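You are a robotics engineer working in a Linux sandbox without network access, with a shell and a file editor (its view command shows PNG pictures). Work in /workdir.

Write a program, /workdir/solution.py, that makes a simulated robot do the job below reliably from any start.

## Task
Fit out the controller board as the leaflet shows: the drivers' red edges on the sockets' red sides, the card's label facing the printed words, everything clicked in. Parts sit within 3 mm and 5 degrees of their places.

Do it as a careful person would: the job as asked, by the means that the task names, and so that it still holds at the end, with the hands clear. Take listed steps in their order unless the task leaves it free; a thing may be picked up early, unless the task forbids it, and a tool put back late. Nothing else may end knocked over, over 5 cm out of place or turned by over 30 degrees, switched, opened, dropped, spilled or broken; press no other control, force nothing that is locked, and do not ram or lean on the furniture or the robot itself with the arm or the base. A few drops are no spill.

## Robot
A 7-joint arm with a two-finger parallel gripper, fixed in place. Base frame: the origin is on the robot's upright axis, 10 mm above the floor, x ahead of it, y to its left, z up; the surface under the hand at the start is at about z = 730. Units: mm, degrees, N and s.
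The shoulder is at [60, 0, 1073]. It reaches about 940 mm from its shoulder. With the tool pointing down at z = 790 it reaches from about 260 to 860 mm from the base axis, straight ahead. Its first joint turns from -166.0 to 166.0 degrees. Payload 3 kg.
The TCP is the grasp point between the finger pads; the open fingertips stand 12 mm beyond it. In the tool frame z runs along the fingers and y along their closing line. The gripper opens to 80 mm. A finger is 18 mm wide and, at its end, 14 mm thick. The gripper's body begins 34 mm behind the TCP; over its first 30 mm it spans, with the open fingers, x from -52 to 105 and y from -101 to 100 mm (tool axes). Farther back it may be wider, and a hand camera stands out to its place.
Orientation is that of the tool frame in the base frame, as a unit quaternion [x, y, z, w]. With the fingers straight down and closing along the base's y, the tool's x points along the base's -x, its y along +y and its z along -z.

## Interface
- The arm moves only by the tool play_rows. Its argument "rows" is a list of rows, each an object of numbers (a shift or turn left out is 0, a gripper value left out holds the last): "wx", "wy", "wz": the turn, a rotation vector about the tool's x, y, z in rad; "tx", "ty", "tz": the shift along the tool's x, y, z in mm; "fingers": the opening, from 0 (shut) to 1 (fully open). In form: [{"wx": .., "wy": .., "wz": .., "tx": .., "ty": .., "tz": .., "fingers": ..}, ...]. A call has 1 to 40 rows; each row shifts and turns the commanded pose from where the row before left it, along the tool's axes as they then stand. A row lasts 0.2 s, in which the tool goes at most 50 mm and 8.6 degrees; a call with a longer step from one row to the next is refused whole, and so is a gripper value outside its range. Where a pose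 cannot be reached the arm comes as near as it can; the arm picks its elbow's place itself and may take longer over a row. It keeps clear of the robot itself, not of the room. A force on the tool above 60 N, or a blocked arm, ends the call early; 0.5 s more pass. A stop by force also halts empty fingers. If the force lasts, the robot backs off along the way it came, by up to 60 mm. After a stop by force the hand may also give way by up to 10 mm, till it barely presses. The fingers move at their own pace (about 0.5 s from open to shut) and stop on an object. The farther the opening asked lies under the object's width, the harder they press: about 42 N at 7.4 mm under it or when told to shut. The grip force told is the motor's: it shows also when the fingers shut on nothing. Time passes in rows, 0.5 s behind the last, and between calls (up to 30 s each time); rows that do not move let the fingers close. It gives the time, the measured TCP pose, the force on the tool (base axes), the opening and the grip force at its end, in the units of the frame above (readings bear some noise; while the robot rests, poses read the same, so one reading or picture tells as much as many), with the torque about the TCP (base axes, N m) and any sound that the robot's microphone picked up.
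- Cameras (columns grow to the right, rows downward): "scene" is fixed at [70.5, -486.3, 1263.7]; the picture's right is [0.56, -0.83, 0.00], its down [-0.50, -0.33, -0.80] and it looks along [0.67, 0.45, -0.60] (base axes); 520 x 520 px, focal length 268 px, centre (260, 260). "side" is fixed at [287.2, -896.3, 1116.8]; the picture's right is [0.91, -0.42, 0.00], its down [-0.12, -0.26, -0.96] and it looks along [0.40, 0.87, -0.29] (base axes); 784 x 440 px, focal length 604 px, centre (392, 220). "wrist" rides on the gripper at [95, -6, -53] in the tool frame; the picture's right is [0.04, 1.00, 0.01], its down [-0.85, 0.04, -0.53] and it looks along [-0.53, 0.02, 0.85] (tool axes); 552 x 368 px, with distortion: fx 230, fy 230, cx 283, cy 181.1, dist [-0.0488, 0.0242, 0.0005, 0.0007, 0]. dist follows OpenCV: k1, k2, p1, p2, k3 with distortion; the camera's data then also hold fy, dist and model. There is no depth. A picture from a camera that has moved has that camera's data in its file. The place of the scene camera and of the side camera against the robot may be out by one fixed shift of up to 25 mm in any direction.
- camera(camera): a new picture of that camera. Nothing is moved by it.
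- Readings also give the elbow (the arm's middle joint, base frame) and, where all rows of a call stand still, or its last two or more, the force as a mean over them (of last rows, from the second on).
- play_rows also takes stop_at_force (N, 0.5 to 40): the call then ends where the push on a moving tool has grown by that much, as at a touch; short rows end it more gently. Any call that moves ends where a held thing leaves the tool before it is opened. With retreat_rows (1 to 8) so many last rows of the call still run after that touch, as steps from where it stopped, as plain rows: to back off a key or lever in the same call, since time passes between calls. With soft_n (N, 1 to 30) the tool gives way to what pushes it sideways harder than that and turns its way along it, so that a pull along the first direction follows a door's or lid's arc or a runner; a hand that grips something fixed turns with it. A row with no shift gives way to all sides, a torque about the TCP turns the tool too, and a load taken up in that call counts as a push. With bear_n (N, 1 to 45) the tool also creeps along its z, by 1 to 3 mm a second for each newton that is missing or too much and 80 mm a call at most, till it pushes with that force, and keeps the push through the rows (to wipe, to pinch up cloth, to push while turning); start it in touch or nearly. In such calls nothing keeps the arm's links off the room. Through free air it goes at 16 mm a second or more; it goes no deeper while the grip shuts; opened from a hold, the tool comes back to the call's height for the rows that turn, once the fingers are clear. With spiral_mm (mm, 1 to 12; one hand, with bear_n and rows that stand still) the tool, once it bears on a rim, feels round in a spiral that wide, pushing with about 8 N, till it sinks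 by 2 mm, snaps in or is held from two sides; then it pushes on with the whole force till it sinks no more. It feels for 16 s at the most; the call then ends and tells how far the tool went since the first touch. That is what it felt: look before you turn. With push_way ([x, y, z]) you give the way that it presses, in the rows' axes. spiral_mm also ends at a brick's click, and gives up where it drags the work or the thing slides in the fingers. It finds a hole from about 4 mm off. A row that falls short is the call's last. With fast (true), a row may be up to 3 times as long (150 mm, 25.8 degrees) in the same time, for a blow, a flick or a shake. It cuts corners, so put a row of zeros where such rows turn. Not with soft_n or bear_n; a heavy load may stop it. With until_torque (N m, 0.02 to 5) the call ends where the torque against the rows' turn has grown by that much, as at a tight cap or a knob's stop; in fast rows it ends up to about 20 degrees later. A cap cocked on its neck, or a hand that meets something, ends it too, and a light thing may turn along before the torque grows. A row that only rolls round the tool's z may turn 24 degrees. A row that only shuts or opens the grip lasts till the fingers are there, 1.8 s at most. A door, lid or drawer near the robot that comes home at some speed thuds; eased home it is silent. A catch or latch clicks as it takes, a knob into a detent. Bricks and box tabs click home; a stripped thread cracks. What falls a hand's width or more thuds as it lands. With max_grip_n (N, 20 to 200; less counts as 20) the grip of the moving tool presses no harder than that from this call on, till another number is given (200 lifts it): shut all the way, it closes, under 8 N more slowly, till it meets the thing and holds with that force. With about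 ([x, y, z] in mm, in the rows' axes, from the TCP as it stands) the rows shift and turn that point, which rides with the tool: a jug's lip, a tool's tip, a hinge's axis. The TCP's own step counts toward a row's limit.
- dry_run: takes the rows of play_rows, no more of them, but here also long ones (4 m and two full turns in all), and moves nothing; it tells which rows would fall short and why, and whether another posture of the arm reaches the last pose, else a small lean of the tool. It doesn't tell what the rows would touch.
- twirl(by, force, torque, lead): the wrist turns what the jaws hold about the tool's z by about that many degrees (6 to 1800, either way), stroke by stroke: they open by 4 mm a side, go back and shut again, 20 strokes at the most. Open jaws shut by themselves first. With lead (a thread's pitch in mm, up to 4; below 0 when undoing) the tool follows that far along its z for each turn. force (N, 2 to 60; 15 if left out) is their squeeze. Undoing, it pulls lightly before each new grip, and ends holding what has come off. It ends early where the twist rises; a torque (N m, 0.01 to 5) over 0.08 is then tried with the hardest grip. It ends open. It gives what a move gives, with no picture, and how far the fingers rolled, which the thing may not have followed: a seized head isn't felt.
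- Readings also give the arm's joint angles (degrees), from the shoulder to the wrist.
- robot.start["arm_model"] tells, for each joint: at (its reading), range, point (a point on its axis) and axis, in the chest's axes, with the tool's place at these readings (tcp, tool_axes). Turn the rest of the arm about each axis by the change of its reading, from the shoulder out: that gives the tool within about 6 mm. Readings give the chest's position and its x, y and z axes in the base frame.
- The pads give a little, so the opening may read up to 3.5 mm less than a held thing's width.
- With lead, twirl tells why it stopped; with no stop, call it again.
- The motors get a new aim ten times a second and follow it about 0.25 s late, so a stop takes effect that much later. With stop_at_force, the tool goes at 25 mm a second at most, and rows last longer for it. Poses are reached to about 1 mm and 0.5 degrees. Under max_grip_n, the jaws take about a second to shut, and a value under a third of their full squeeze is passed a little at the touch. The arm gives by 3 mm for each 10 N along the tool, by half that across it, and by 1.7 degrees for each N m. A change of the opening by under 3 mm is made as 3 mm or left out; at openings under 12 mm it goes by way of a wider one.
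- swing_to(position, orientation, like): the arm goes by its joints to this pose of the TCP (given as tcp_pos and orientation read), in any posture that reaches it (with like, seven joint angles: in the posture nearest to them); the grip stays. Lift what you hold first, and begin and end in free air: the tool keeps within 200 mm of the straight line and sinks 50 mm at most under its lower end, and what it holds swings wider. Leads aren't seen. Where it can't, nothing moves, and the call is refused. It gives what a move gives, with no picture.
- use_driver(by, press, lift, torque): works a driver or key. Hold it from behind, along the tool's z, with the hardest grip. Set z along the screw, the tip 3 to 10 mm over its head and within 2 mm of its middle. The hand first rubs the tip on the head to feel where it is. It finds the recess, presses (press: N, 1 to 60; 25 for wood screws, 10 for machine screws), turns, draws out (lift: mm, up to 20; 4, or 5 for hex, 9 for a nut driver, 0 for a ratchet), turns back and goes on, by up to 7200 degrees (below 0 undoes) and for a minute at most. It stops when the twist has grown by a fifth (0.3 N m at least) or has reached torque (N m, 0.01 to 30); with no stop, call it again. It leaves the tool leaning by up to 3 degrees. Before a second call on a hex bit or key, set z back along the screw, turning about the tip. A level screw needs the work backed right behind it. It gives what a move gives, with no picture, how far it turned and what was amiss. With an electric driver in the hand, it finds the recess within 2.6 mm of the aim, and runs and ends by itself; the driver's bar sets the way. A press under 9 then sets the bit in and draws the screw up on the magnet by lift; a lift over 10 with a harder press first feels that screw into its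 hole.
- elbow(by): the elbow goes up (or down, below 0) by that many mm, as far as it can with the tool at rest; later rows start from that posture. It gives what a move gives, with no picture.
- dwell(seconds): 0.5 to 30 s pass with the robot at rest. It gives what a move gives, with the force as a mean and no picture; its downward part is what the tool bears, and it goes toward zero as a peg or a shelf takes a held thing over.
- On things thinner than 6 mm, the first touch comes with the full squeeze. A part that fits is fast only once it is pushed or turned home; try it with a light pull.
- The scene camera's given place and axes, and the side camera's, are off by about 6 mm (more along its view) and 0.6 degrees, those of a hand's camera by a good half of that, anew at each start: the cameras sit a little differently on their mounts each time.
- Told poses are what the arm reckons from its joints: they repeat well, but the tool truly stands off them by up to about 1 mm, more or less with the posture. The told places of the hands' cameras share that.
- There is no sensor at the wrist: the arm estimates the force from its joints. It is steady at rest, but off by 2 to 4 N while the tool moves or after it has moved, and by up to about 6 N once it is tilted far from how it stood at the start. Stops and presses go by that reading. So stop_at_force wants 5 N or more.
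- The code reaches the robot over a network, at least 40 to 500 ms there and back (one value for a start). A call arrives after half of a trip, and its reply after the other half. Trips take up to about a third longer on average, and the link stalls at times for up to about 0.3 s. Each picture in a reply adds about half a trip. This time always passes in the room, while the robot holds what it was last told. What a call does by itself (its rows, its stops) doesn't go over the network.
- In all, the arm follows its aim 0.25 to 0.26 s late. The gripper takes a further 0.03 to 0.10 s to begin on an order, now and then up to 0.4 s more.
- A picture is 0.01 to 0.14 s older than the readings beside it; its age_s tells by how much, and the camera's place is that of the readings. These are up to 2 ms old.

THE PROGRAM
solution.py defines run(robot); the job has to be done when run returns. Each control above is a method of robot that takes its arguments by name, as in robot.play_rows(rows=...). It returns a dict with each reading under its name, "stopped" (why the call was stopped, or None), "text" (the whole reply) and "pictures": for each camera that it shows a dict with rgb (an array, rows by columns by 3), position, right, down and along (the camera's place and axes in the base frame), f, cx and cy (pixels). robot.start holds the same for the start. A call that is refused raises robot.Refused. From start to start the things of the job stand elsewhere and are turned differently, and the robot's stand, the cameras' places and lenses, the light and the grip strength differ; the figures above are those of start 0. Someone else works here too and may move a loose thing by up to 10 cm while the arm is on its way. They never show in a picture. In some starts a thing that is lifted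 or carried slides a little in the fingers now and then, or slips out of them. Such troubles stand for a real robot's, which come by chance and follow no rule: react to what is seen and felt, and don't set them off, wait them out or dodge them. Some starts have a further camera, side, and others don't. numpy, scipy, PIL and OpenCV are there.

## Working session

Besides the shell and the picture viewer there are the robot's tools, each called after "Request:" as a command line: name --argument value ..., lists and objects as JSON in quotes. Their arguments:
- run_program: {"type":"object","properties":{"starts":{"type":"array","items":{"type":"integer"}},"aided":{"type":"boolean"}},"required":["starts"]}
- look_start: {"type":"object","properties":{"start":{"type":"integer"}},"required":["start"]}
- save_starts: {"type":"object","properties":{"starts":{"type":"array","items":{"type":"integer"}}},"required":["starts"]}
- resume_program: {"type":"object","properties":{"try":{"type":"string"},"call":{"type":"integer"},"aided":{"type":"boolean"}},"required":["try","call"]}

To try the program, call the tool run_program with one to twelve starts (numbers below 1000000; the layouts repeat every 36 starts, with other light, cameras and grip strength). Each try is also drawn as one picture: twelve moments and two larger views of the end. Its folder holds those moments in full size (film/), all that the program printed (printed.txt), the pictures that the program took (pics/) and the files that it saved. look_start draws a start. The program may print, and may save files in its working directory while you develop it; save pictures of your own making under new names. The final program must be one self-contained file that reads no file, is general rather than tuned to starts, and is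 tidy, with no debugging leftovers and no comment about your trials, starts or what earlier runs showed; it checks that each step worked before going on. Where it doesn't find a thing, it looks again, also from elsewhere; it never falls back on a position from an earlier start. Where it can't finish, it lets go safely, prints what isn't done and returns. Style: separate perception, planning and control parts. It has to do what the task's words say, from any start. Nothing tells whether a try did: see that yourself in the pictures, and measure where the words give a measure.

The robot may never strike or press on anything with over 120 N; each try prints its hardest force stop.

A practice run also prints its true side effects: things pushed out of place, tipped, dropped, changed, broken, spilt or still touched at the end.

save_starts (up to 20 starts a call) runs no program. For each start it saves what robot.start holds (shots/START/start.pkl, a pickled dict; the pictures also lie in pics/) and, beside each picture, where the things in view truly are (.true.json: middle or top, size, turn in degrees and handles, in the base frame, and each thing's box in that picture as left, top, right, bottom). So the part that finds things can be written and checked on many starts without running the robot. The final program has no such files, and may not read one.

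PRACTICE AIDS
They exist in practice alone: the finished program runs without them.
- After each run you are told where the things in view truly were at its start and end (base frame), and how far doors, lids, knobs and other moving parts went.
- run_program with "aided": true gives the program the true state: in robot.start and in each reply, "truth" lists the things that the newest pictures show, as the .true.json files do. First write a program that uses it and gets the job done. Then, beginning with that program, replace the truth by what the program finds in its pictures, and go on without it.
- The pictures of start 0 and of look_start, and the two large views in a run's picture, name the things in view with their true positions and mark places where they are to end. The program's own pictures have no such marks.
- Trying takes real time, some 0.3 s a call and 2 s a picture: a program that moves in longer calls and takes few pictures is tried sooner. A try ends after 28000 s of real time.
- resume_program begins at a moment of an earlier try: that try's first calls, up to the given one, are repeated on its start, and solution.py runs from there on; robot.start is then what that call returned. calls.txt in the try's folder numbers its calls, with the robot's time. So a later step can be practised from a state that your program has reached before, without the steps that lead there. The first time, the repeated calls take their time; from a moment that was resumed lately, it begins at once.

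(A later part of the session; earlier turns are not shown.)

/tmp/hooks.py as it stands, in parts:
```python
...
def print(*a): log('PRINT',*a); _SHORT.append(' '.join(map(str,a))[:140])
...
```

View /tmp/o.png

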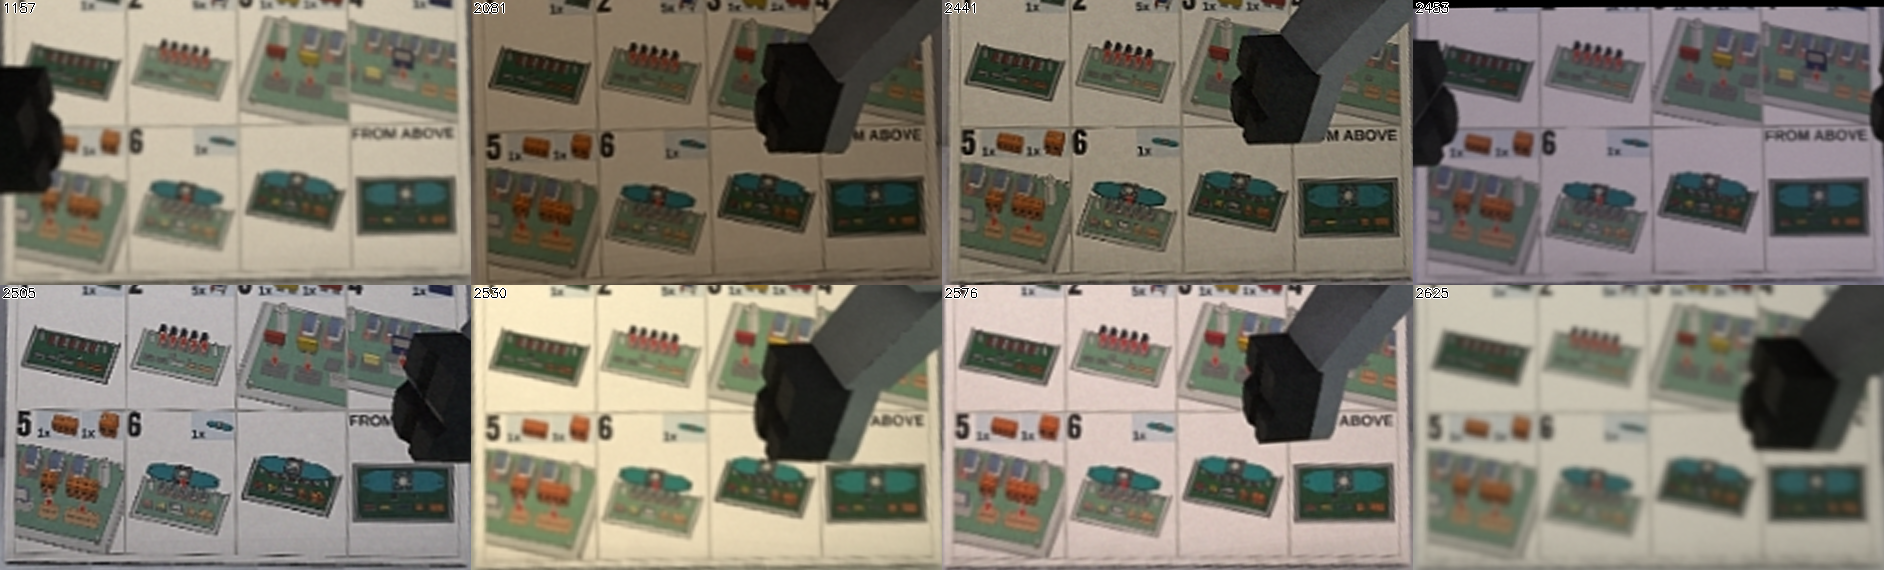

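Request:
run_program --starts '[3001,3042,3083,3124,3165,3206,3247,3288,3329,3370,3411,3452]'

```text
start 3001: the program ran to its end; ended at 1382 s after 965 calls; force stops 0; side effects: none; picture: runs/046_start3001/film.png
truly, at the start (base frame, mm): stepper driver middle [548.0, 63.0, 757.0], turned 7.0 degrees; stepper driver middle [536.0, 171.0, 749.0], turned -12.0 degrees; stepper driver middle [518.0, 8.0, 757.0], turned -173.0 degrees; stepper driver middle [694.0, -35.0, 754.0], turned 153.0 degrees; stepper driver middle [684.0, -176.0, 754.0], turned 83.0 degrees; red fuse middle [550.0, -289.0, 749.0], turned 173.0 degrees; yellow fuse middle [730.0, -366.0, 749.0], turned 166.0 degrees; memory card middle [572.0, -396.0, 762.0], turned 86.0 degrees; two-way terminal plug middle [638.0, -313.0, 754.0], turned 159.0 degrees; four-way terminal plug middle [710.0, -418.0, 749.0], turned 2.0 degrees; fan bracket middle [650.0, 75.0, 763.0], turned -83.0 degrees; controller board middle [593.0, -123.0, 769.0], turned -83.0 degrees; yellow towel middle [612.0, 377.0, 763.0], its own corners [[630.0, 480.0, 746.0], [540.0, 388.0, 739.0], [600.0, 253.0, 741.0], [655.0, 430.0, 754.0]], 20% lying open; controller kit board middle [615.0, -120.0, 747.0], turned -83.0 degrees
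truly, at the end (base frame, mm): stepper driver middle [627.0, -145.0, 769.0], turned -83.0 degrees; stepper driver middle [629.0, -168.0, 769.0], turned -84.0 degrees; stepper driver middle [621.0, -100.0, 769.0], turned -83.0 degrees; stepper driver middle [624.0, -123.0, 769.0], turned -82.0 degrees; stepper driver middle [618.0, -77.0, 769.0], turned -82.0 degrees; red fuse middle [567.0, -65.0, 767.0], turned -83.0 degrees; yellow fuse middle [571.0, -94.0, 767.0], turned 97.0 degrees; memory card middle [575.0, -129.0, 771.0], turned -83.0 degrees; two-way terminal plug middle [578.0, -159.0, 767.0], turned -83.0 degrees; four-way terminal plug middle [582.0, -191.0, 768.0], turned 96.0 degrees; fan bracket middle [624.0, -123.0, 792.0], turned 97.0 degrees; controller board middle [601.0, -125.0, 769.0], turned -83.0 degrees; controller kit board middle [624.0, -122.0, 747.0], turned -83.0 degrees; controller leaflet middle [905.0, -212.0, 871.0], turned -74.0 degrees
All parts are clicked in.

start 3042: the program ran to its end; ended at 1493 s after 937 calls; force stops 0; side effects: none; picture: runs/046_start3042/film.png
truly, at the start (base frame, mm): stepper driver middle [413.0, 497.0, 752.0], turned 111.0 degrees; stepper driver middle [435.0, 368.0, 752.0], turned -57.0 degrees; stepper driver middle [507.0, 370.0, 752.0], turned 141.0 degrees; stepper driver middle [625.0, 440.0, 752.0], turned -180.0 degrees; stepper driver middle [661.0, 415.0, 752.0], turned -54.0 degrees; red fuse middle [712.0, 116.0, 747.0], turned -84.0 degrees; yellow fuse middle [713.0, 85.0, 747.0], turned 54.0 degrees; memory card middle [763.0, 110.0, 761.0], turned 148.0 degrees; two-way terminal plug middle [720.0, 329.0, 752.0], turned 91.0 degrees; four-way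 terminal plug middle [829.0, 217.0, 752.0], turned 163.0 degrees; fan bracket middle [526.0, 511.0, 759.0], turned -6.0 degrees; controller board middle [614.0, 302.0, 768.0], turned -45.0 degrees; controller kit board middle [631.0, 319.0, 746.0], turned -45.0 degrees
truly, at the end (base frame, mm): stepper driver middle [670.0, 288.0, 768.0], turned -45.0 degrees; stepper driver middle [620.0, 338.0, 768.0], turned -45.0 degrees; stepper driver middle [604.0, 354.0, 768.0], turned -45.0 degrees; stepper driver middle [654.0, 305.0, 768.0], turned -45.0 degrees; stepper driver middle [637.0, 321.0, 768.0], turned -44.0 degrees; red fuse middle [554.0, 332.0, 766.0], turned 135.0 degrees; yellow fuse middle [576.0, 310.0, 766.0], turned 135.0 degrees; memory card middle [601.0, 285.0, 770.0], turned -45.0 degrees; two-way terminal plug middle [624.0, 263.0, 766.0], turned -45.0 degrees; four-way terminal plug middle [647.0, 240.0, 766.0], turned -45.0 degrees; fan bracket middle [637.0, 321.0, 791.0], turned -45.0 degrees; controller board middle [620.0, 304.0, 768.0], turned -45.0 degrees; controller kit board middle [637.0, 321.0, 746.0], turned -45.0 degrees; controller leaflet middle [899.0, 385.0, 869.0], turned -45.0 degrees
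driver 5: the part slipped out; trying again.
All parts are clicked in.

start 3083: the program ran to its end; ended at 1420 s after 845 calls; force stops 0; side effects: none; picture: runs/046_start3083/film.png
truly, at the start (base frame, mm): stepper driver middle [603.0, 41.0, 750.0], turned 119.0 degrees; stepper driver middle [575.0, -53.0, 754.0], turned -102.0 degrees; stepper driver middle [682.0, 84.0, 741.0], turned -126.0 degrees; stepper driver middle [609.0, -101.0, 750.0], turned 83.0 degrees; stepper driver middle [698.0, -316.0, 750.0], turned 40.0 degrees; red fuse middle [507.0, -162.0, 737.0], turned 25.0 degrees; yellow fuse middle [493.0, -352.0, 737.0], turned 128.0 degrees; memory card middle [522.0, -466.0, 758.0], turned 90.0 degrees; two-way terminal plug middle [652.0, -407.0, 749.0], turned 175.0 degrees; four-way terminal plug middle [628.0, -441.0, 749.0], turned -101.0 degrees; fan bracket middle [691.0, -41.0, 759.0], turned -93.0 degrees; controller board middle [602.0, -226.0, 765.0], turned -93.0 degrees; controller kit board middle [625.0, -227.0, 744.0], turned -93.0 degrees
truly, at the end (base frame, mm): stepper driver middle [624.0, -251.0, 765.0], turned -93.0 degrees; stepper driver middle [625.0, -228.0, 765.0], turned -93.0 degrees; stepper driver middle [623.0, -274.0, 765.0], turned -93.0 degrees; stepper driver middle [626.0, -205.0, 765.0], turned -93.0 degrees; stepper driver middle [628.0, -183.0, 765.0], turned -93.0 degrees; red fuse middle [579.0, -162.0, 764.0], turned 87.0 degrees; yellow fuse middle [578.0, -192.0, 764.0], turned 87.0 degrees; memory card middle [576.0, -226.0, 767.0], turned -93.0 degrees; two-way terminal plug middle [574.0, -256.0, 764.0], turned 87.0 degrees; four-way terminal plug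 middle [573.0, -288.0, 764.0], turned 87.0 degrees; fan bracket middle [625.0, -228.0, 788.0], turned 87.0 degrees; controller board middle [603.0, -227.0, 765.0], turned -93.0 degrees; controller kit board middle [625.0, -228.0, 744.0], turned -93.0 degrees; controller leaflet middle [916.0, -349.0, 867.0], turned -96.0 degrees
All parts are clicked in.

start 3124: the program ran to its end; ended at 1464 s after 941 calls; force stops 0; side effects: none; picture: runs/046_start3124/film.png
truly, at the start (base frame, mm): stepper driver middle [390.0, 476.0, 751.0], turned 156.0 degrees; stepper driver middle [438.0, 527.0, 751.0], turned -36.0 degrees; stepper driver middle [393.0, 377.0, 745.0], turned -157.0 degrees; stepper driver middle [595.0, 512.0, 747.0], turned -160.0 degrees; stepper driver middle [564.0, 572.0, 747.0], turned 113.0 degrees; red fuse middle [817.0, 128.0, 747.0], turned -119.0 degrees; yellow fuse middle [788.0, 107.0, 747.0], turned -77.0 degrees; memory card middle [745.0, 76.0, 760.0], turned 133.0 degrees; two-way terminal plug middle [718.0, 299.0, 751.0], turned -17.0 degrees; four-way terminal plug middle [648.0, 167.0, 751.0], turned -102.0 degrees; fan bracket middle [520.0, 502.0, 761.0], turned 111.0 degrees; controller board middle [606.0, 300.0, 767.0], turned -47.0 degrees; controller kit board middle [623.0, 316.0, 745.0], turned -47.0 degrees
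truly, at the end (base frame, mm): stepper driver middle [610.0, 334.0, 767.0], turned -47.0 degrees; stepper driver middle [642.0, 301.0, 767.0], turned -47.0 degrees; stepper driver middle [595.0, 351.0, 767.0], turned -46.0 degrees; stepper driver middle [626.0, 317.0, 767.0], turned -47.0 degrees; stepper driver middle [658.0, 284.0, 767.0], turned -47.0 degrees; red fuse middle [545.0, 331.0, 765.0], turned 133.0 degrees; yellow fuse middle [566.0, 308.0, 765.0], turned 133.0 degrees; memory card middle [590.0, 283.0, 769.0], turned -46.0 degrees; two-way terminal plug middle [611.0, 260.0, 765.0], turned -47.0 degrees; four-way terminal plug middle [634.0, 237.0, 765.0], turned 133.0 degrees; fan bracket middle [626.0, 317.0, 790.0], turned 133.0 degrees; controller board middle [610.0, 302.0, 767.0], turned -47.0 degrees; controller kit board middle [626.0, 317.0, 745.0], turned -47.0 degrees; controller leaflet middle [858.0, 485.0, 869.0], turned -52.0 degrees
driver 3: the part slipped out; trying again.
All parts are clicked in.

start 3165: the program ran to its end; ended at 1426 s after 882 calls; force stops 0; side effects: none; picture: runs/046_start3165/film.png
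truly, at the start (base frame, mm): stepper driver middle [481.0, -182.0, 754.0], turned 57.0 degrees; stepper driver middle [554.0, 38.0, 750.0], turned 126.0 degrees; stepper driver middle [470.0, -83.0, 753.0], turned 172.0 degrees; stepper driver middle [739.0, -87.0, 750.0], turned -23.0 degrees; stepper driver middle [713.0, -249.0, 754.0], turned -2.0 degrees; red fuse middle [500.0, -503.0, 750.0], turned -69.0 degrees; yellow fuse middle [634.0, -513.0, 754.0], turned -86.0 degrees; memory card middle [524.0, -524.0, 767.0], turned 87.0 degrees; two-way terminal plug middle [700.0, -483.0, 758.0], turned -158.0 degrees; four-way terminal plug middle [522.0, -393.0, 758.0], turned 55.0 degrees; fan bracket middle [659.0, -59.0, 768.0], turned -85.0 degrees; controller board middle [575.0, -266.0, 774.0], turned -87.0 degrees; controller kit board middle [597.0, -264.0, 753.0], turned -87.0 degrees
truly, at the end (base frame, mm): stepper driver middle [601.0, -224.0, 774.0], turned -87.0 degrees; stepper driver middle [604.0, -291.0, 774.0], turned -87.0 degrees; stepper driver middle [602.0, -246.0, 774.0], turned -87.0 degrees; stepper driver middle [605.0, -314.0, 774.0], turned -87.0 degrees; stepper driver middle [603.0, -269.0, 774.0], turned -86.0 degrees; red fuse middle [551.0, -208.0, 772.0], turned 93.0 degrees; yellow fuse middle [553.0, -238.0, 772.0], turned 93.0 degrees; memory card middle [554.0, -271.0, 776.0], turned -87.0 degrees; two-way terminal plug middle [556.0, -302.0, 772.0], turned 93.0 degrees; four-way terminal plug middle [558.0, -333.0, 772.0], turned 93.0 degrees; fan bracket middle [603.0, -269.0, 796.0], turned -87.0 degrees; controller board middle [581.0, -270.0, 774.0], turned -87.0 degrees; controller kit board middle [603.0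, -268.0, 753.0], turned -87.0 degrees; controller leaflet middle [883.0, -390.0, 876.0], turned -81.0 degrees
All parts are clicked in.

start 3206: the program ran to its end; ended at 1344 s after 919 calls; force stops 0; side effects: none; picture: runs/046_start3206/film.png
truly, at the start (base frame, mm): stepper driver middle [363.0, 541.0, 760.0], turned -28.0 degrees; stepper driver middle [338.0, 482.0, 760.0], turned -162.0 degrees; stepper driver middle [389.0, 464.0, 760.0], turned 61.0 degrees; stepper driver middle [588.0, 579.0, 754.0], turned -42.0 degrees; stepper driver middle [606.0, 508.0, 760.0], turned -156.0 degrees; red fuse middle [844.0, 218.0, 747.0], turned -58.0 degrees; yellow fuse middle [778.0, 216.0, 755.0], turned 48.0 degrees; memory card middle [734.0, 200.0, 768.0], turned 157.0 degrees; two-way terminal plug middle [747.0, 351.0, 759.0], turned -128.0 degrees; four-way terminal plug middle [835.0, 289.0, 759.0], turned 144.0 degrees; fan bracket middle [486.0, 558.0, 769.0], turned -40.0 degrees; controller board middle [579.0, 374.0, 775.0], turned -40.0 degrees; controller kit board middle [594.0, 392.0, 754.0], turned -40.0 degrees
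truly, at the end (base frame, mm): stepper driver middle [613.0, 378.0, 776.0], turned -40.0 degrees; stepper driver middle [578.0, 408.0, 776.0], turned -40.0 degrees; stepper driver middle [561.0, 422.0, 776.0], turned -40.0 degrees; stepper driver middle [631.0, 364.0, 776.0], turned -40.0 degrees; stepper driver middle [596.0, 393.0, 776.0], turned -40.0 degrees; red fuse middle [515.0, 397.0, 774.0], turned 140.0 degrees; yellow fuse middle [538.0, 377.0, 774.0], turned 140.0 degrees; memory card middle [564.0, 355.0, 777.0], turned -40.0 degrees; two-way terminal plug middle [587.0, 335.0, 774.0], turned 140.0 degrees; four-way terminal plug middle [612.0, 315.0, 774.0], turned -41.0 degrees; fan bracket middle [596.0, 393.0, 798.0], turned 140.0 degrees; controller board middle [581.0, 376.0, 775.0], turned -40.0 degrees; controller kit board middle [595.0, 393.0, 754.0], turned -40.0 degrees; controller leaflet middle [840.0, 550.0, 877.0], turned -35.0 degrees
All parts are clicked in.

start 3247: the program ran to its end; ended at 1448 s after 935 calls; force stops 0; side effects: none; picture: runs/046_start3247/film.png
truly, at the start (base frame, mm): stepper driver middle [368.0, 581.0, 744.0], turned -105.0 degrees; stepper driver middle [535.0, 653.0, 744.0], turned 84.0 degrees; stepper driver middle [389.0, 496.0, 750.0], turned 32.0 degrees; stepper driver middle [465.0, 533.0, 750.0], turned -86.0 degrees; stepper driver middle [507.0, 490.0, 750.0], turned 174.0 degrees; red fuse middle [684.0, 184.0, 745.0], turned 127.0 degrees; yellow fuse middle [782.0, 193.0, 745.0], turned 126.0 degrees; memory card middle [719.0, 182.0, 758.0], turned 132.0 degrees; two-way terminal plug middle [691.0, 417.0, 749.0], turned 106.0 degrees; four-way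 terminal plug middle [735.0, 219.0, 749.0], turned 121.0 degrees; fan bracket middle [507.0, 568.0, 759.0], turned 136.0 degrees; yellow towel middle [289.0, 778.0, 759.0], its own corners [[238.0, 870.0, 742.0], [225.0, 742.0, 735.0], [357.0, 675.0, 737.0], [289.0, 847.0, 750.0]], 20% lying open
truly, at the end (base frame, mm): stepper driver middle [622.0, 378.0, 766.0], turned -44.0 degrees; stepper driver middle [639.0, 362.0, 766.0], turned -44.0 degrees; stepper driver middle [589.0, 410.0, 766.0], turned -44.0 degrees; stepper driver middle [606.0, 394.0, 766.0], turned -44.0 degrees; stepper driver middle [573.0, 426.0, 766.0], turned -44.0 degrees; red fuse middle [525.0, 404.0, 764.0], turned 136.0 degrees; yellow fuse middle [547.0, 383.0, 764.0], turned 136.0 degrees; memory card middle [571.0, 359.0, 767.0], turned -44.0 degrees; two-way terminal plug middle [593.0, 337.0, 764.0], turned -44.0 degrees; four-way terminal plug middle [616.0, 315.0, 764.0], turned 136.0 degrees; fan bracket middle [606.0, 394.0, 788.0], turned 136.0 degrees; controller board middle [590.0, 378.0, 765.0], turned -44.0 degrees; controller kit board middle [605.0, 395.0, 743.0], turned -44.0 degrees; controller leaflet middle [886.0, 507.0, 867.0], turned -48.0 degrees
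All parts are clicked in.

start 3288: the program ran to its end; ended at 1290 s after 928 calls; force stops 0; side effects: none; picture: runs/046_start3288/film.png
truly, at the start (base frame, mm): stepper driver middle [466.0, 437.0, 761.0], turned 146.0 degrees; stepper driver middle [410.0, 411.0, 761.0], turned 120.0 degrees; stepper driver middle [402.0, 481.0, 761.0], turned -152.0 degrees; stepper driver middle [647.0, 413.0, 761.0], turned 173.0 degrees; stepper driver middle [750.0, 299.0, 761.0], turned 39.0 degrees; red fuse middle [538.0, 275.0, 756.0], turned 23.0 degrees; yellow fuse middle [699.0, 185.0, 756.0], turned 121.0 degrees; memory card middle [776.0, 98.0, 770.0], turned 142.0 degrees; two-way terminal plug middle [789.0, 307.0, 760.0], turned -94.0 degrees; four-way terminal plug middle [818.0, 74.0, 760.0], turned -112.0 degrees; fan bracket middle [548.0, 499.0, 771.0], turned -46.0 degrees; controller board middle [627.0, 298.0, 777.0], turned -46.0 degrees; controller kit board middle [644.0, 315.0, 754.0], turned -46.0 degrees
truly, at the end (base frame, mm): stepper driver middle [646.0, 316.0, 777.0], turned -46.0 degrees; stepper driver middle [629.0, 333.0, 777.0], turned -45.0 degrees; stepper driver middle [679.0, 282.0, 777.0], turned -46.0 degrees; stepper driver middle [662.0, 299.0, 777.0], turned -46.0 degrees; stepper driver middle [613.0, 350.0, 777.0], turned -46.0 degrees; red fuse middle [562.0, 329.0, 775.0], turned 134.0 degrees; yellow fuse middle [584.0, 306.0, 775.0], turned 134.0 degrees; memory card middle [609.0, 280.0, 779.0], turned -46.0 degrees; two-way terminal plug middle [631.0, 257.0, 775.0], turned -46.0 degrees; four-way terminal plug middle [655.0, 233.0, 775.0], turned 134.0 degrees; fan bracket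 middle [646.0, 316.0, 800.0], turned -46.0 degrees; controller board middle [629.0, 300.0, 777.0], turned -46.0 degrees; controller kit board middle [645.0, 317.0, 754.0], turned -46.0 degrees; controller leaflet middle [958.0, 322.0, 877.0], turned -45.0 degrees
truly, parts that move: brown spares box right front ear turns from 90 (shut) to 0 (open) degrees: -0 at the start, -0 to -0 on the way, -0 at the end; brown spares box right side turns from 90 (shut) to 0 (open) degrees: 0 at the start, 0 to 0 on the way, 0 at the end
All parts are clicked in.

start 3329: the program ran to its end; ended at 1354 s after 921 calls; force stops 0; side effects: none; picture: runs/046_start3329/film.png
truly, at the start (base frame, mm): stepper driver middle [575.0, 168.0, 752.0], turned 86.0 degrees; stepper driver middle [497.0, 90.0, 750.0], turned -157.0 degrees; stepper driver middle [492.0, 5.0, 750.0], turned -166.0 degrees; stepper driver middle [714.0, -187.0, 756.0], turned 63.0 degrees; stepper driver middle [718.0, -299.0, 756.0], turned 124.0 degrees; red fuse middle [569.0, -383.0, 752.0], turned -30.0 degrees; yellow fuse middle [645.0, -428.0, 752.0], turned 54.0 degrees; memory card middle [594.0, -379.0, 765.0], turned 81.0 degrees; two-way terminal plug middle [779.0, -243.0, 747.0], turned -112.0 degrees; four-way terminal plug middle [554.0, -294.0, 756.0], turned -21.0 degrees; fan bracket middle [688.0, 54.0, 766.0], turned -86.0 degrees; controller board middle [622.0, -146.0, 772.0], turned -86.0 degrees; controller kit board middle [645.0, -144.0, 750.0], turned -86.0 degrees
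truly, at the end (base frame, mm): stepper driver middle [652.0, -191.0, 772.0], turned -85.0 degrees; stepper driver middle [650.0, -168.0, 772.0], turned -85.0 degrees; stepper driver middle [646.0, -122.0, 772.0], turned -86.0 degrees; stepper driver middle [648.0, -145.0, 772.0], turned -85.0 degrees; stepper driver middle [644.0, -99.0, 772.0], turned -85.0 degrees; red fuse middle [592.0, -83.0, 770.0], turned 95.0 degrees; yellow fuse middle [595.0, -115.0, 770.0], turned 95.0 degrees; memory card middle [598.0, -149.0, 774.0], turned -86.0 degrees; two-way terminal plug middle [600.0, -180.0, 770.0], turned 95.0 degrees; four-way terminal plug middle [603.0, -213.0, 770.0], turned 95.0 degrees; fan bracket middle [648.0, -145.0, 795.0], turned -85.0 degrees; controller board middle [625.0, -147.0, 772.0], turned -85.0 degrees; controller kit board middle [648.0, -145.0, 750.0], turned -85.0 degrees; controller leaflet middle [921.0, -252.0, 873.0], turned -89.0 degrees
driver 5: the part slipped out; trying again.
All parts are clicked in.

start 3370: the program ran to its end; ended at 1872 s after 1098 calls; force stops 0; side effects: none; picture: runs/046_start3370/film.png
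truly, at the start (base frame, mm): stepper driver middle [634.0, 57.0, 747.0], turned 30.0 degrees; stepper driver middle [515.0, 46.0, 747.0], turned 120.0 degrees; stepper driver middle [588.0, 82.0, 747.0], turned 149.0 degrees; stepper driver middle [739.0, -60.0, 742.0], turned 151.0 degrees; stepper driver middle [687.0, -133.0, 747.0], turned 16.0 degrees; red fuse middle [550.0, -308.0, 742.0], turned 87.0 degrees; yellow fuse middle [677.0, -433.0, 742.0], turned 52.0 degrees; memory card middle [540.0, -445.0, 755.0], turned 81.0 degrees; two-way terminal plug middle [678.0, -264.0, 746.0], turned 111.0 degrees; four-way terminal plug middle [576.0, -360.0, 746.0], turned 33.0 degrees; fan bracket middle [688.0, 33.0, 756.0], turned 72.0 degrees; controller board middle [594.0, -181.0, 763.0], turned -90.0 degrees; controller kit board middle [618.0, -181.0, 740.0], turned -90.0 degrees
truly, at the end (base frame, mm): stepper driver middle [621.0, -206.0, 763.0], turned -90.0 degrees; stepper driver middle [621.0, -159.0, 763.0], turned -90.0 degrees; stepper driver middle [621.0, -230.0, 763.0], turned -90.0 degrees; stepper driver middle [621.0, -183.0, 763.0], turned -90.0 degrees; stepper driver middle [621.0, -135.0, 763.0], turned -90.0 degrees; red fuse middle [569.0, -115.0, 761.0], turned 90.0 degrees; yellow fuse middle [569.0, -147.0, 761.0], turned 90.0 degrees; memory card middle [569.0, -183.0, 765.0], turned -90.0 degrees; two-way terminal plug middle [569.0, -215.0, 761.0], turned -90.0 degrees; four-way terminal plug middle [569.0, -248.0, 761.0], turned -90.0 degrees; fan bracket middle [621.0, -183.0, 786.0], turned 90.0 degrees; controller board middle [597.0, -183.0, 763.0], turned -90.0 degrees; controller kit board middle [621.0, -182.0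, 740.0], turned -90.0 degrees; controller leaflet middle [879.0, -350.0, 863.0], turned -92.0 degrees
driver 1: the part slipped out; trying again.
the four-way plug: the part slipped out; trying again.
All parts are clicked in.

start 3411: the program ran to its end; ended at 1344 s after 903 calls; force stops 0; side effects: none; picture: runs/046_start3411/film.png
truly, at the start (base frame, mm): stepper driver middle [594.0, -34.0, 758.0], turned 176.0 degrees; stepper driver middle [557.0, -43.0, 758.0], turned 56.0 degrees; stepper driver middle [483.0, -164.0, 754.0], turned 180.0 degrees; stepper driver middle [586.0, -123.0, 758.0], turned 86.0 degrees; stepper driver middle [596.0, -186.0, 763.0], turned 88.0 degrees; red fuse middle [669.0, -570.0, 754.0], turned 110.0 degrees; yellow fuse middle [520.0, -553.0, 754.0], turned -56.0 degrees; memory card middle [543.0, -564.0, 767.0], turned 76.0 degrees; two-way terminal plug middle [665.0, -444.0, 758.0], turned 115.0 degrees; four-way terminal plug middle [611.0, -612.0, 758.0], turned -56.0 degrees; fan bracket middle [649.0, -111.0, 768.0], turned 96.0 degrees; controller board middle [586.0, -325.0, 774.0], turned -88.0 degrees; controller kit board middle [609.0, -325.0, 752.0], turned -88.0 degrees
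truly, at the end (base frame, mm): stepper driver middle [613.0, -371.0, 775.0], turned -88.0 degrees; stepper driver middle [612.0, -348.0, 775.0], turned -88.0 degrees; stepper driver middle [610.0, -278.0, 775.0], turned -88.0 degrees; stepper driver middle [611.0, -325.0, 775.0], turned -88.0 degrees; stepper driver middle [611.0, -301.0, 775.0], turned -88.0 degrees; red fuse middle [558.0, -260.0, 773.0], turned 92.0 degrees; yellow fuse middle [559.0, -291.0, 773.0], turned 92.0 degrees; memory card middle [561.0, -326.0, 776.0], turned -88.0 degrees; two-way terminal plug middle [562.0, -357.0, 773.0], turned -88.0 degrees; four-way terminal plug middle [563.0, -391.0, 773.0], turned 92.0 degrees; fan bracket middle [611.0, -325.0, 798.0], turned 92.0 degrees; controller board middle [588.0, -325.0, 774.0], turned -88.0 degrees; controller kit board middle [611.0, -325.0, 752.0], turned -88.0 degrees; controller leaflet middle [848.0, -513.0, 875.0], turned -91.0 degrees
All parts are clicked in.

start 3452: the program ran to its end; ended at 1427 s after 913 calls; force stops 0; side effects: none; picture: runs/046_start3452/film.png
truly, at the start (base frame, mm): stepper driver middle [394.0, 557.0, 751.0], turned -117.0 degrees; stepper driver middle [430.0, 329.0, 743.0], turned 179.0 degrees; stepper driver middle [347.0, 589.0, 743.0], turned 143.0 degrees; stepper driver middle [585.0, 540.0, 743.0], turned -58.0 degrees; stepper driver middle [661.0, 386.0, 751.0], turned 175.0 degrees; red fuse middle [604.0, 241.0, 747.0], turned -118.0 degrees; yellow fuse middle [731.0, 185.0, 747.0], turned 71.0 degrees; memory card middle [698.0, 143.0, 760.0], turned 149.0 degrees; two-way terminal plug middle [691.0, 332.0, 751.0], turned 11.0 degrees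; four-way terminal plug middle [609.0, 169.0, 742.0], turned 175.0 degrees; fan bracket middle [482.0, 557.0, 761.0], turned -46.0 degrees
truly, at the end (base frame, mm): stepper driver middle [591.0, 371.0, 767.0], turned -46.0 degrees; stepper driver middle [545.0, 420.0, 767.0], turned -46.0 degrees; stepper driver middle [607.0, 355.0, 767.0], turned -46.0 degrees; stepper driver middle [576.0, 388.0, 767.0], turned -46.0 degrees; stepper driver middle [560.0, 404.0, 767.0], turned -46.0 degrees; red fuse middle [497.0, 399.0, 765.0], turned 134.0 degrees; yellow fuse middle [518.0, 378.0, 765.0], turned -46.0 degrees; memory card middle [541.0, 354.0, 769.0], turned -46.0 degrees; two-way terminal plug middle [562.0, 332.0, 765.0], turned 134.0 degrees; four-way terminal plug middle [584.0, 309.0, 765.0], turned 134.0 degrees; fan bracket middle [576.0, 388.0, 789.0], turned -46.0 degrees; controller board middle [560.0, 372.0, 767.0], turned -46.0 degrees; controller kit board middle [575.0, 387.0, 745.0], turned -46.0 degrees; controller leaflet middle [827.0, 495.0, 869.0], turned -47.0 degrees
All parts are clicked in.
```

```bash
cd /workdir; ls runs/046_start3370 runs/046_start3370/film; ls runs/046_start3370/pics | tail -8; cat > /tmp/m.py <<'EOF'
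import numpy as np
E={
3001:"627 -145 769 -83;629 -168 769 -84;621 -100 769 -83;624 -123 769 -82;618 -77 769 -82;567 -65 767 -83;571 -94 767 97;575 -129 771 -83;578 -159 767 -83;582 -191 768 96;624 -123 792 97;601 -125 769 -83",
3042:"670 288 768 -45;620 338 768 -45;604 354 768 -45;654 305 768 -45;637 321 768 -44;554 332 766 135;576 310 766 135;601 285 770 -45;624 263 766 -45;647 240 766 -45;637 321 791 -45;620 304 768 -45",
3083:"624 -251 765 -93;625 -228 765 -93;623 -274 765 -93;626 -205 765 -93;628 -183 765 -93;579 -162 764 87;578 -192 764 87;576 -226 767 -93;574 -256 764 87;573 -288 764 87;625 -228 788 87;603 -227 765 -93",
3124:"610 334 767 -47;642 301 767 -47;595 351 767 -46;626 317 767 -47;658 284 767 -47;545 331 765 133;566 308 765 133;590 283 769 -46;611 260 765 -47;634 237 765 133;626 317 790 133;610 302 767 -47",
3165:"601 -224 774 -87;604 -291 774 -87;602 -246 774 -87;605 -314 774 -87;603 -269 774 -86;551 -208 772 93;553 -238 772 93;554 -271 776 -87;556 -302 772 93;558 -333 772 93;603 -269 796 -87;581 -270 774 -87",
3206:"613 378 776 -40;578 408 776 -40;561 422 776 -40;631 364 776 -40;596 393 776 -40;515 397 774 140;538 377 774 140;564 355 777 -40;587 335 774 140;612 315 774 -41;596 393 798 140;581 376 775 -40",
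3247:"622 378 766 -44;639 362 766 -44;589 410 766 -44;606 394 766 -44;573 426 766 -44;525 404 764 136;547 383 764 136;571 359 767 -44;593 337 764 -44;616 315 764 136;606 394 788 136;590 378 765 -44",
3288:"646 316 777 -46;629 333 777 -45;679 282 777 -46;662 299 777 -46;613 350 777 -46;562 329 775 134;584 306 775 134;609 280 779 -46;631 257 775 -46;655 233 775 134;646 316 800 -46;629 300 777 -46",
3329:"652 -191 772 -85;650 -168 772 -85;646 -122 772 -86;648 -145 772 -85;644 -99 772 -85;592 -83 770 95;595 -115 770 95;598 -149 774 -86;600 -180 770 95;603 -213 770 95;648 -145 795 -85;625 -147 772 -85",
3370:"621 -206 763 -90;621 -159 763 -90;621 -230 763 -90;621 -183 763 -90;621 -135 763 -90;569 -115 761 90;569 -147 761 90;569 -183 765 -90;569 -215 761 -90;569 -248 761 -90;621 -183 786 90;597 -183 763 -90",
3411:"613 -371 775 -88;612 -348 775 -88;610 -278 775 -88;611 -325 775 -88;611 -301 775 -88;558 -260 773 92;559 -291 773 92;561 -326 776 -88;562 -357 773 -88;563 -391 773 92;611 -325 798 92;588 -325 774 -88",
3452:"591 371 767 -46;545 420 767 -46;607 355 767 -46;576 388 767 -46;560 404 767 -46;497 399 765 134;518 378 765 -46;541 354 769 -46;562 332 765 134;584 309 765 134;576 388 789 -46;560 372 767 -46"}
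N=np.array([(x,24,0.2) for x in(-48,-24,0,24,48)]+[(-68,-28,-1.9),(-36,-28,-1.9),(0,-28,2.2),(32,-28,-1.9),(66,-28,-1.9),(0,24,23.5)])
for k,s in E.items():
    A=np.array([r.split() for r in s.split(';')],float); b=A[-1]; y=np.radians(b[3]); R=np.array([[np.cos(y),-np.sin(y),0],[np.sin(y),np.cos(y),0],[0,0,1]])
    P=(A[:-1,:3]-b[:3])@R; P[:5]=P[:5][np.argsort(P[:5,0])]; S=(P*N).sum()/(N*N).sum(); d=A[:-1,3]-b[3]
    keyed=[0,1,2,3,4,7]; ang=np.abs((d+90)%180-90); ang[keyed]=np.abs((d[keyed]+180)%360-180)
    print(k,'scale %.3f worst %.1f mm %.0f deg'%(S,np.linalg.norm(P-S*N,axis=1).max(),ang.max()))
EOF
python3 /tmp/m.py
```

```text
runs/046_start3370:
calls.txt
film
film.png
pics
printed.txt
solution.py

runs/046_start3370/film:
00_0s.png
01_50s.png
02_106s.png
03_177s.png
04_291s.png
05_448s.png
06_685s.png
07_889s.png
08_1097s.png
09_1292s.png
10_1591s.png
11_1872s.png
964_wrist.json
964_wrist.png
973_wrist.json
973_wrist.png
975_wrist.json
975_wrist.png
988_wrist.json
988_wrist.png
3001 scale 0.952 worst 1.1 mm 1 deg
3042 scale 0.977 worst 1.3 mm 1 deg
3083 scale 0.946 worst 1.4 mm 0 deg
3124 scale 0.963 worst 1.3 mm 1 deg
3165 scale 0.936 worst 0.9 mm 1 deg
3206 scale 0.950 worst 1.4 mm 1 deg
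3247 scale 0.952 worst 1.1 mm 0 deg
3288 scale 0.992 worst 0.9 mm 1 deg
3329 scale 0.969 worst 0.8 mm 1 deg
3370 scale 0.994 worst 0.9 mm 0 deg
3411 scale 0.976 worst 1.4 mm 0 deg
3452 scale 0.935 worst 0.9 mm 0 deg
```

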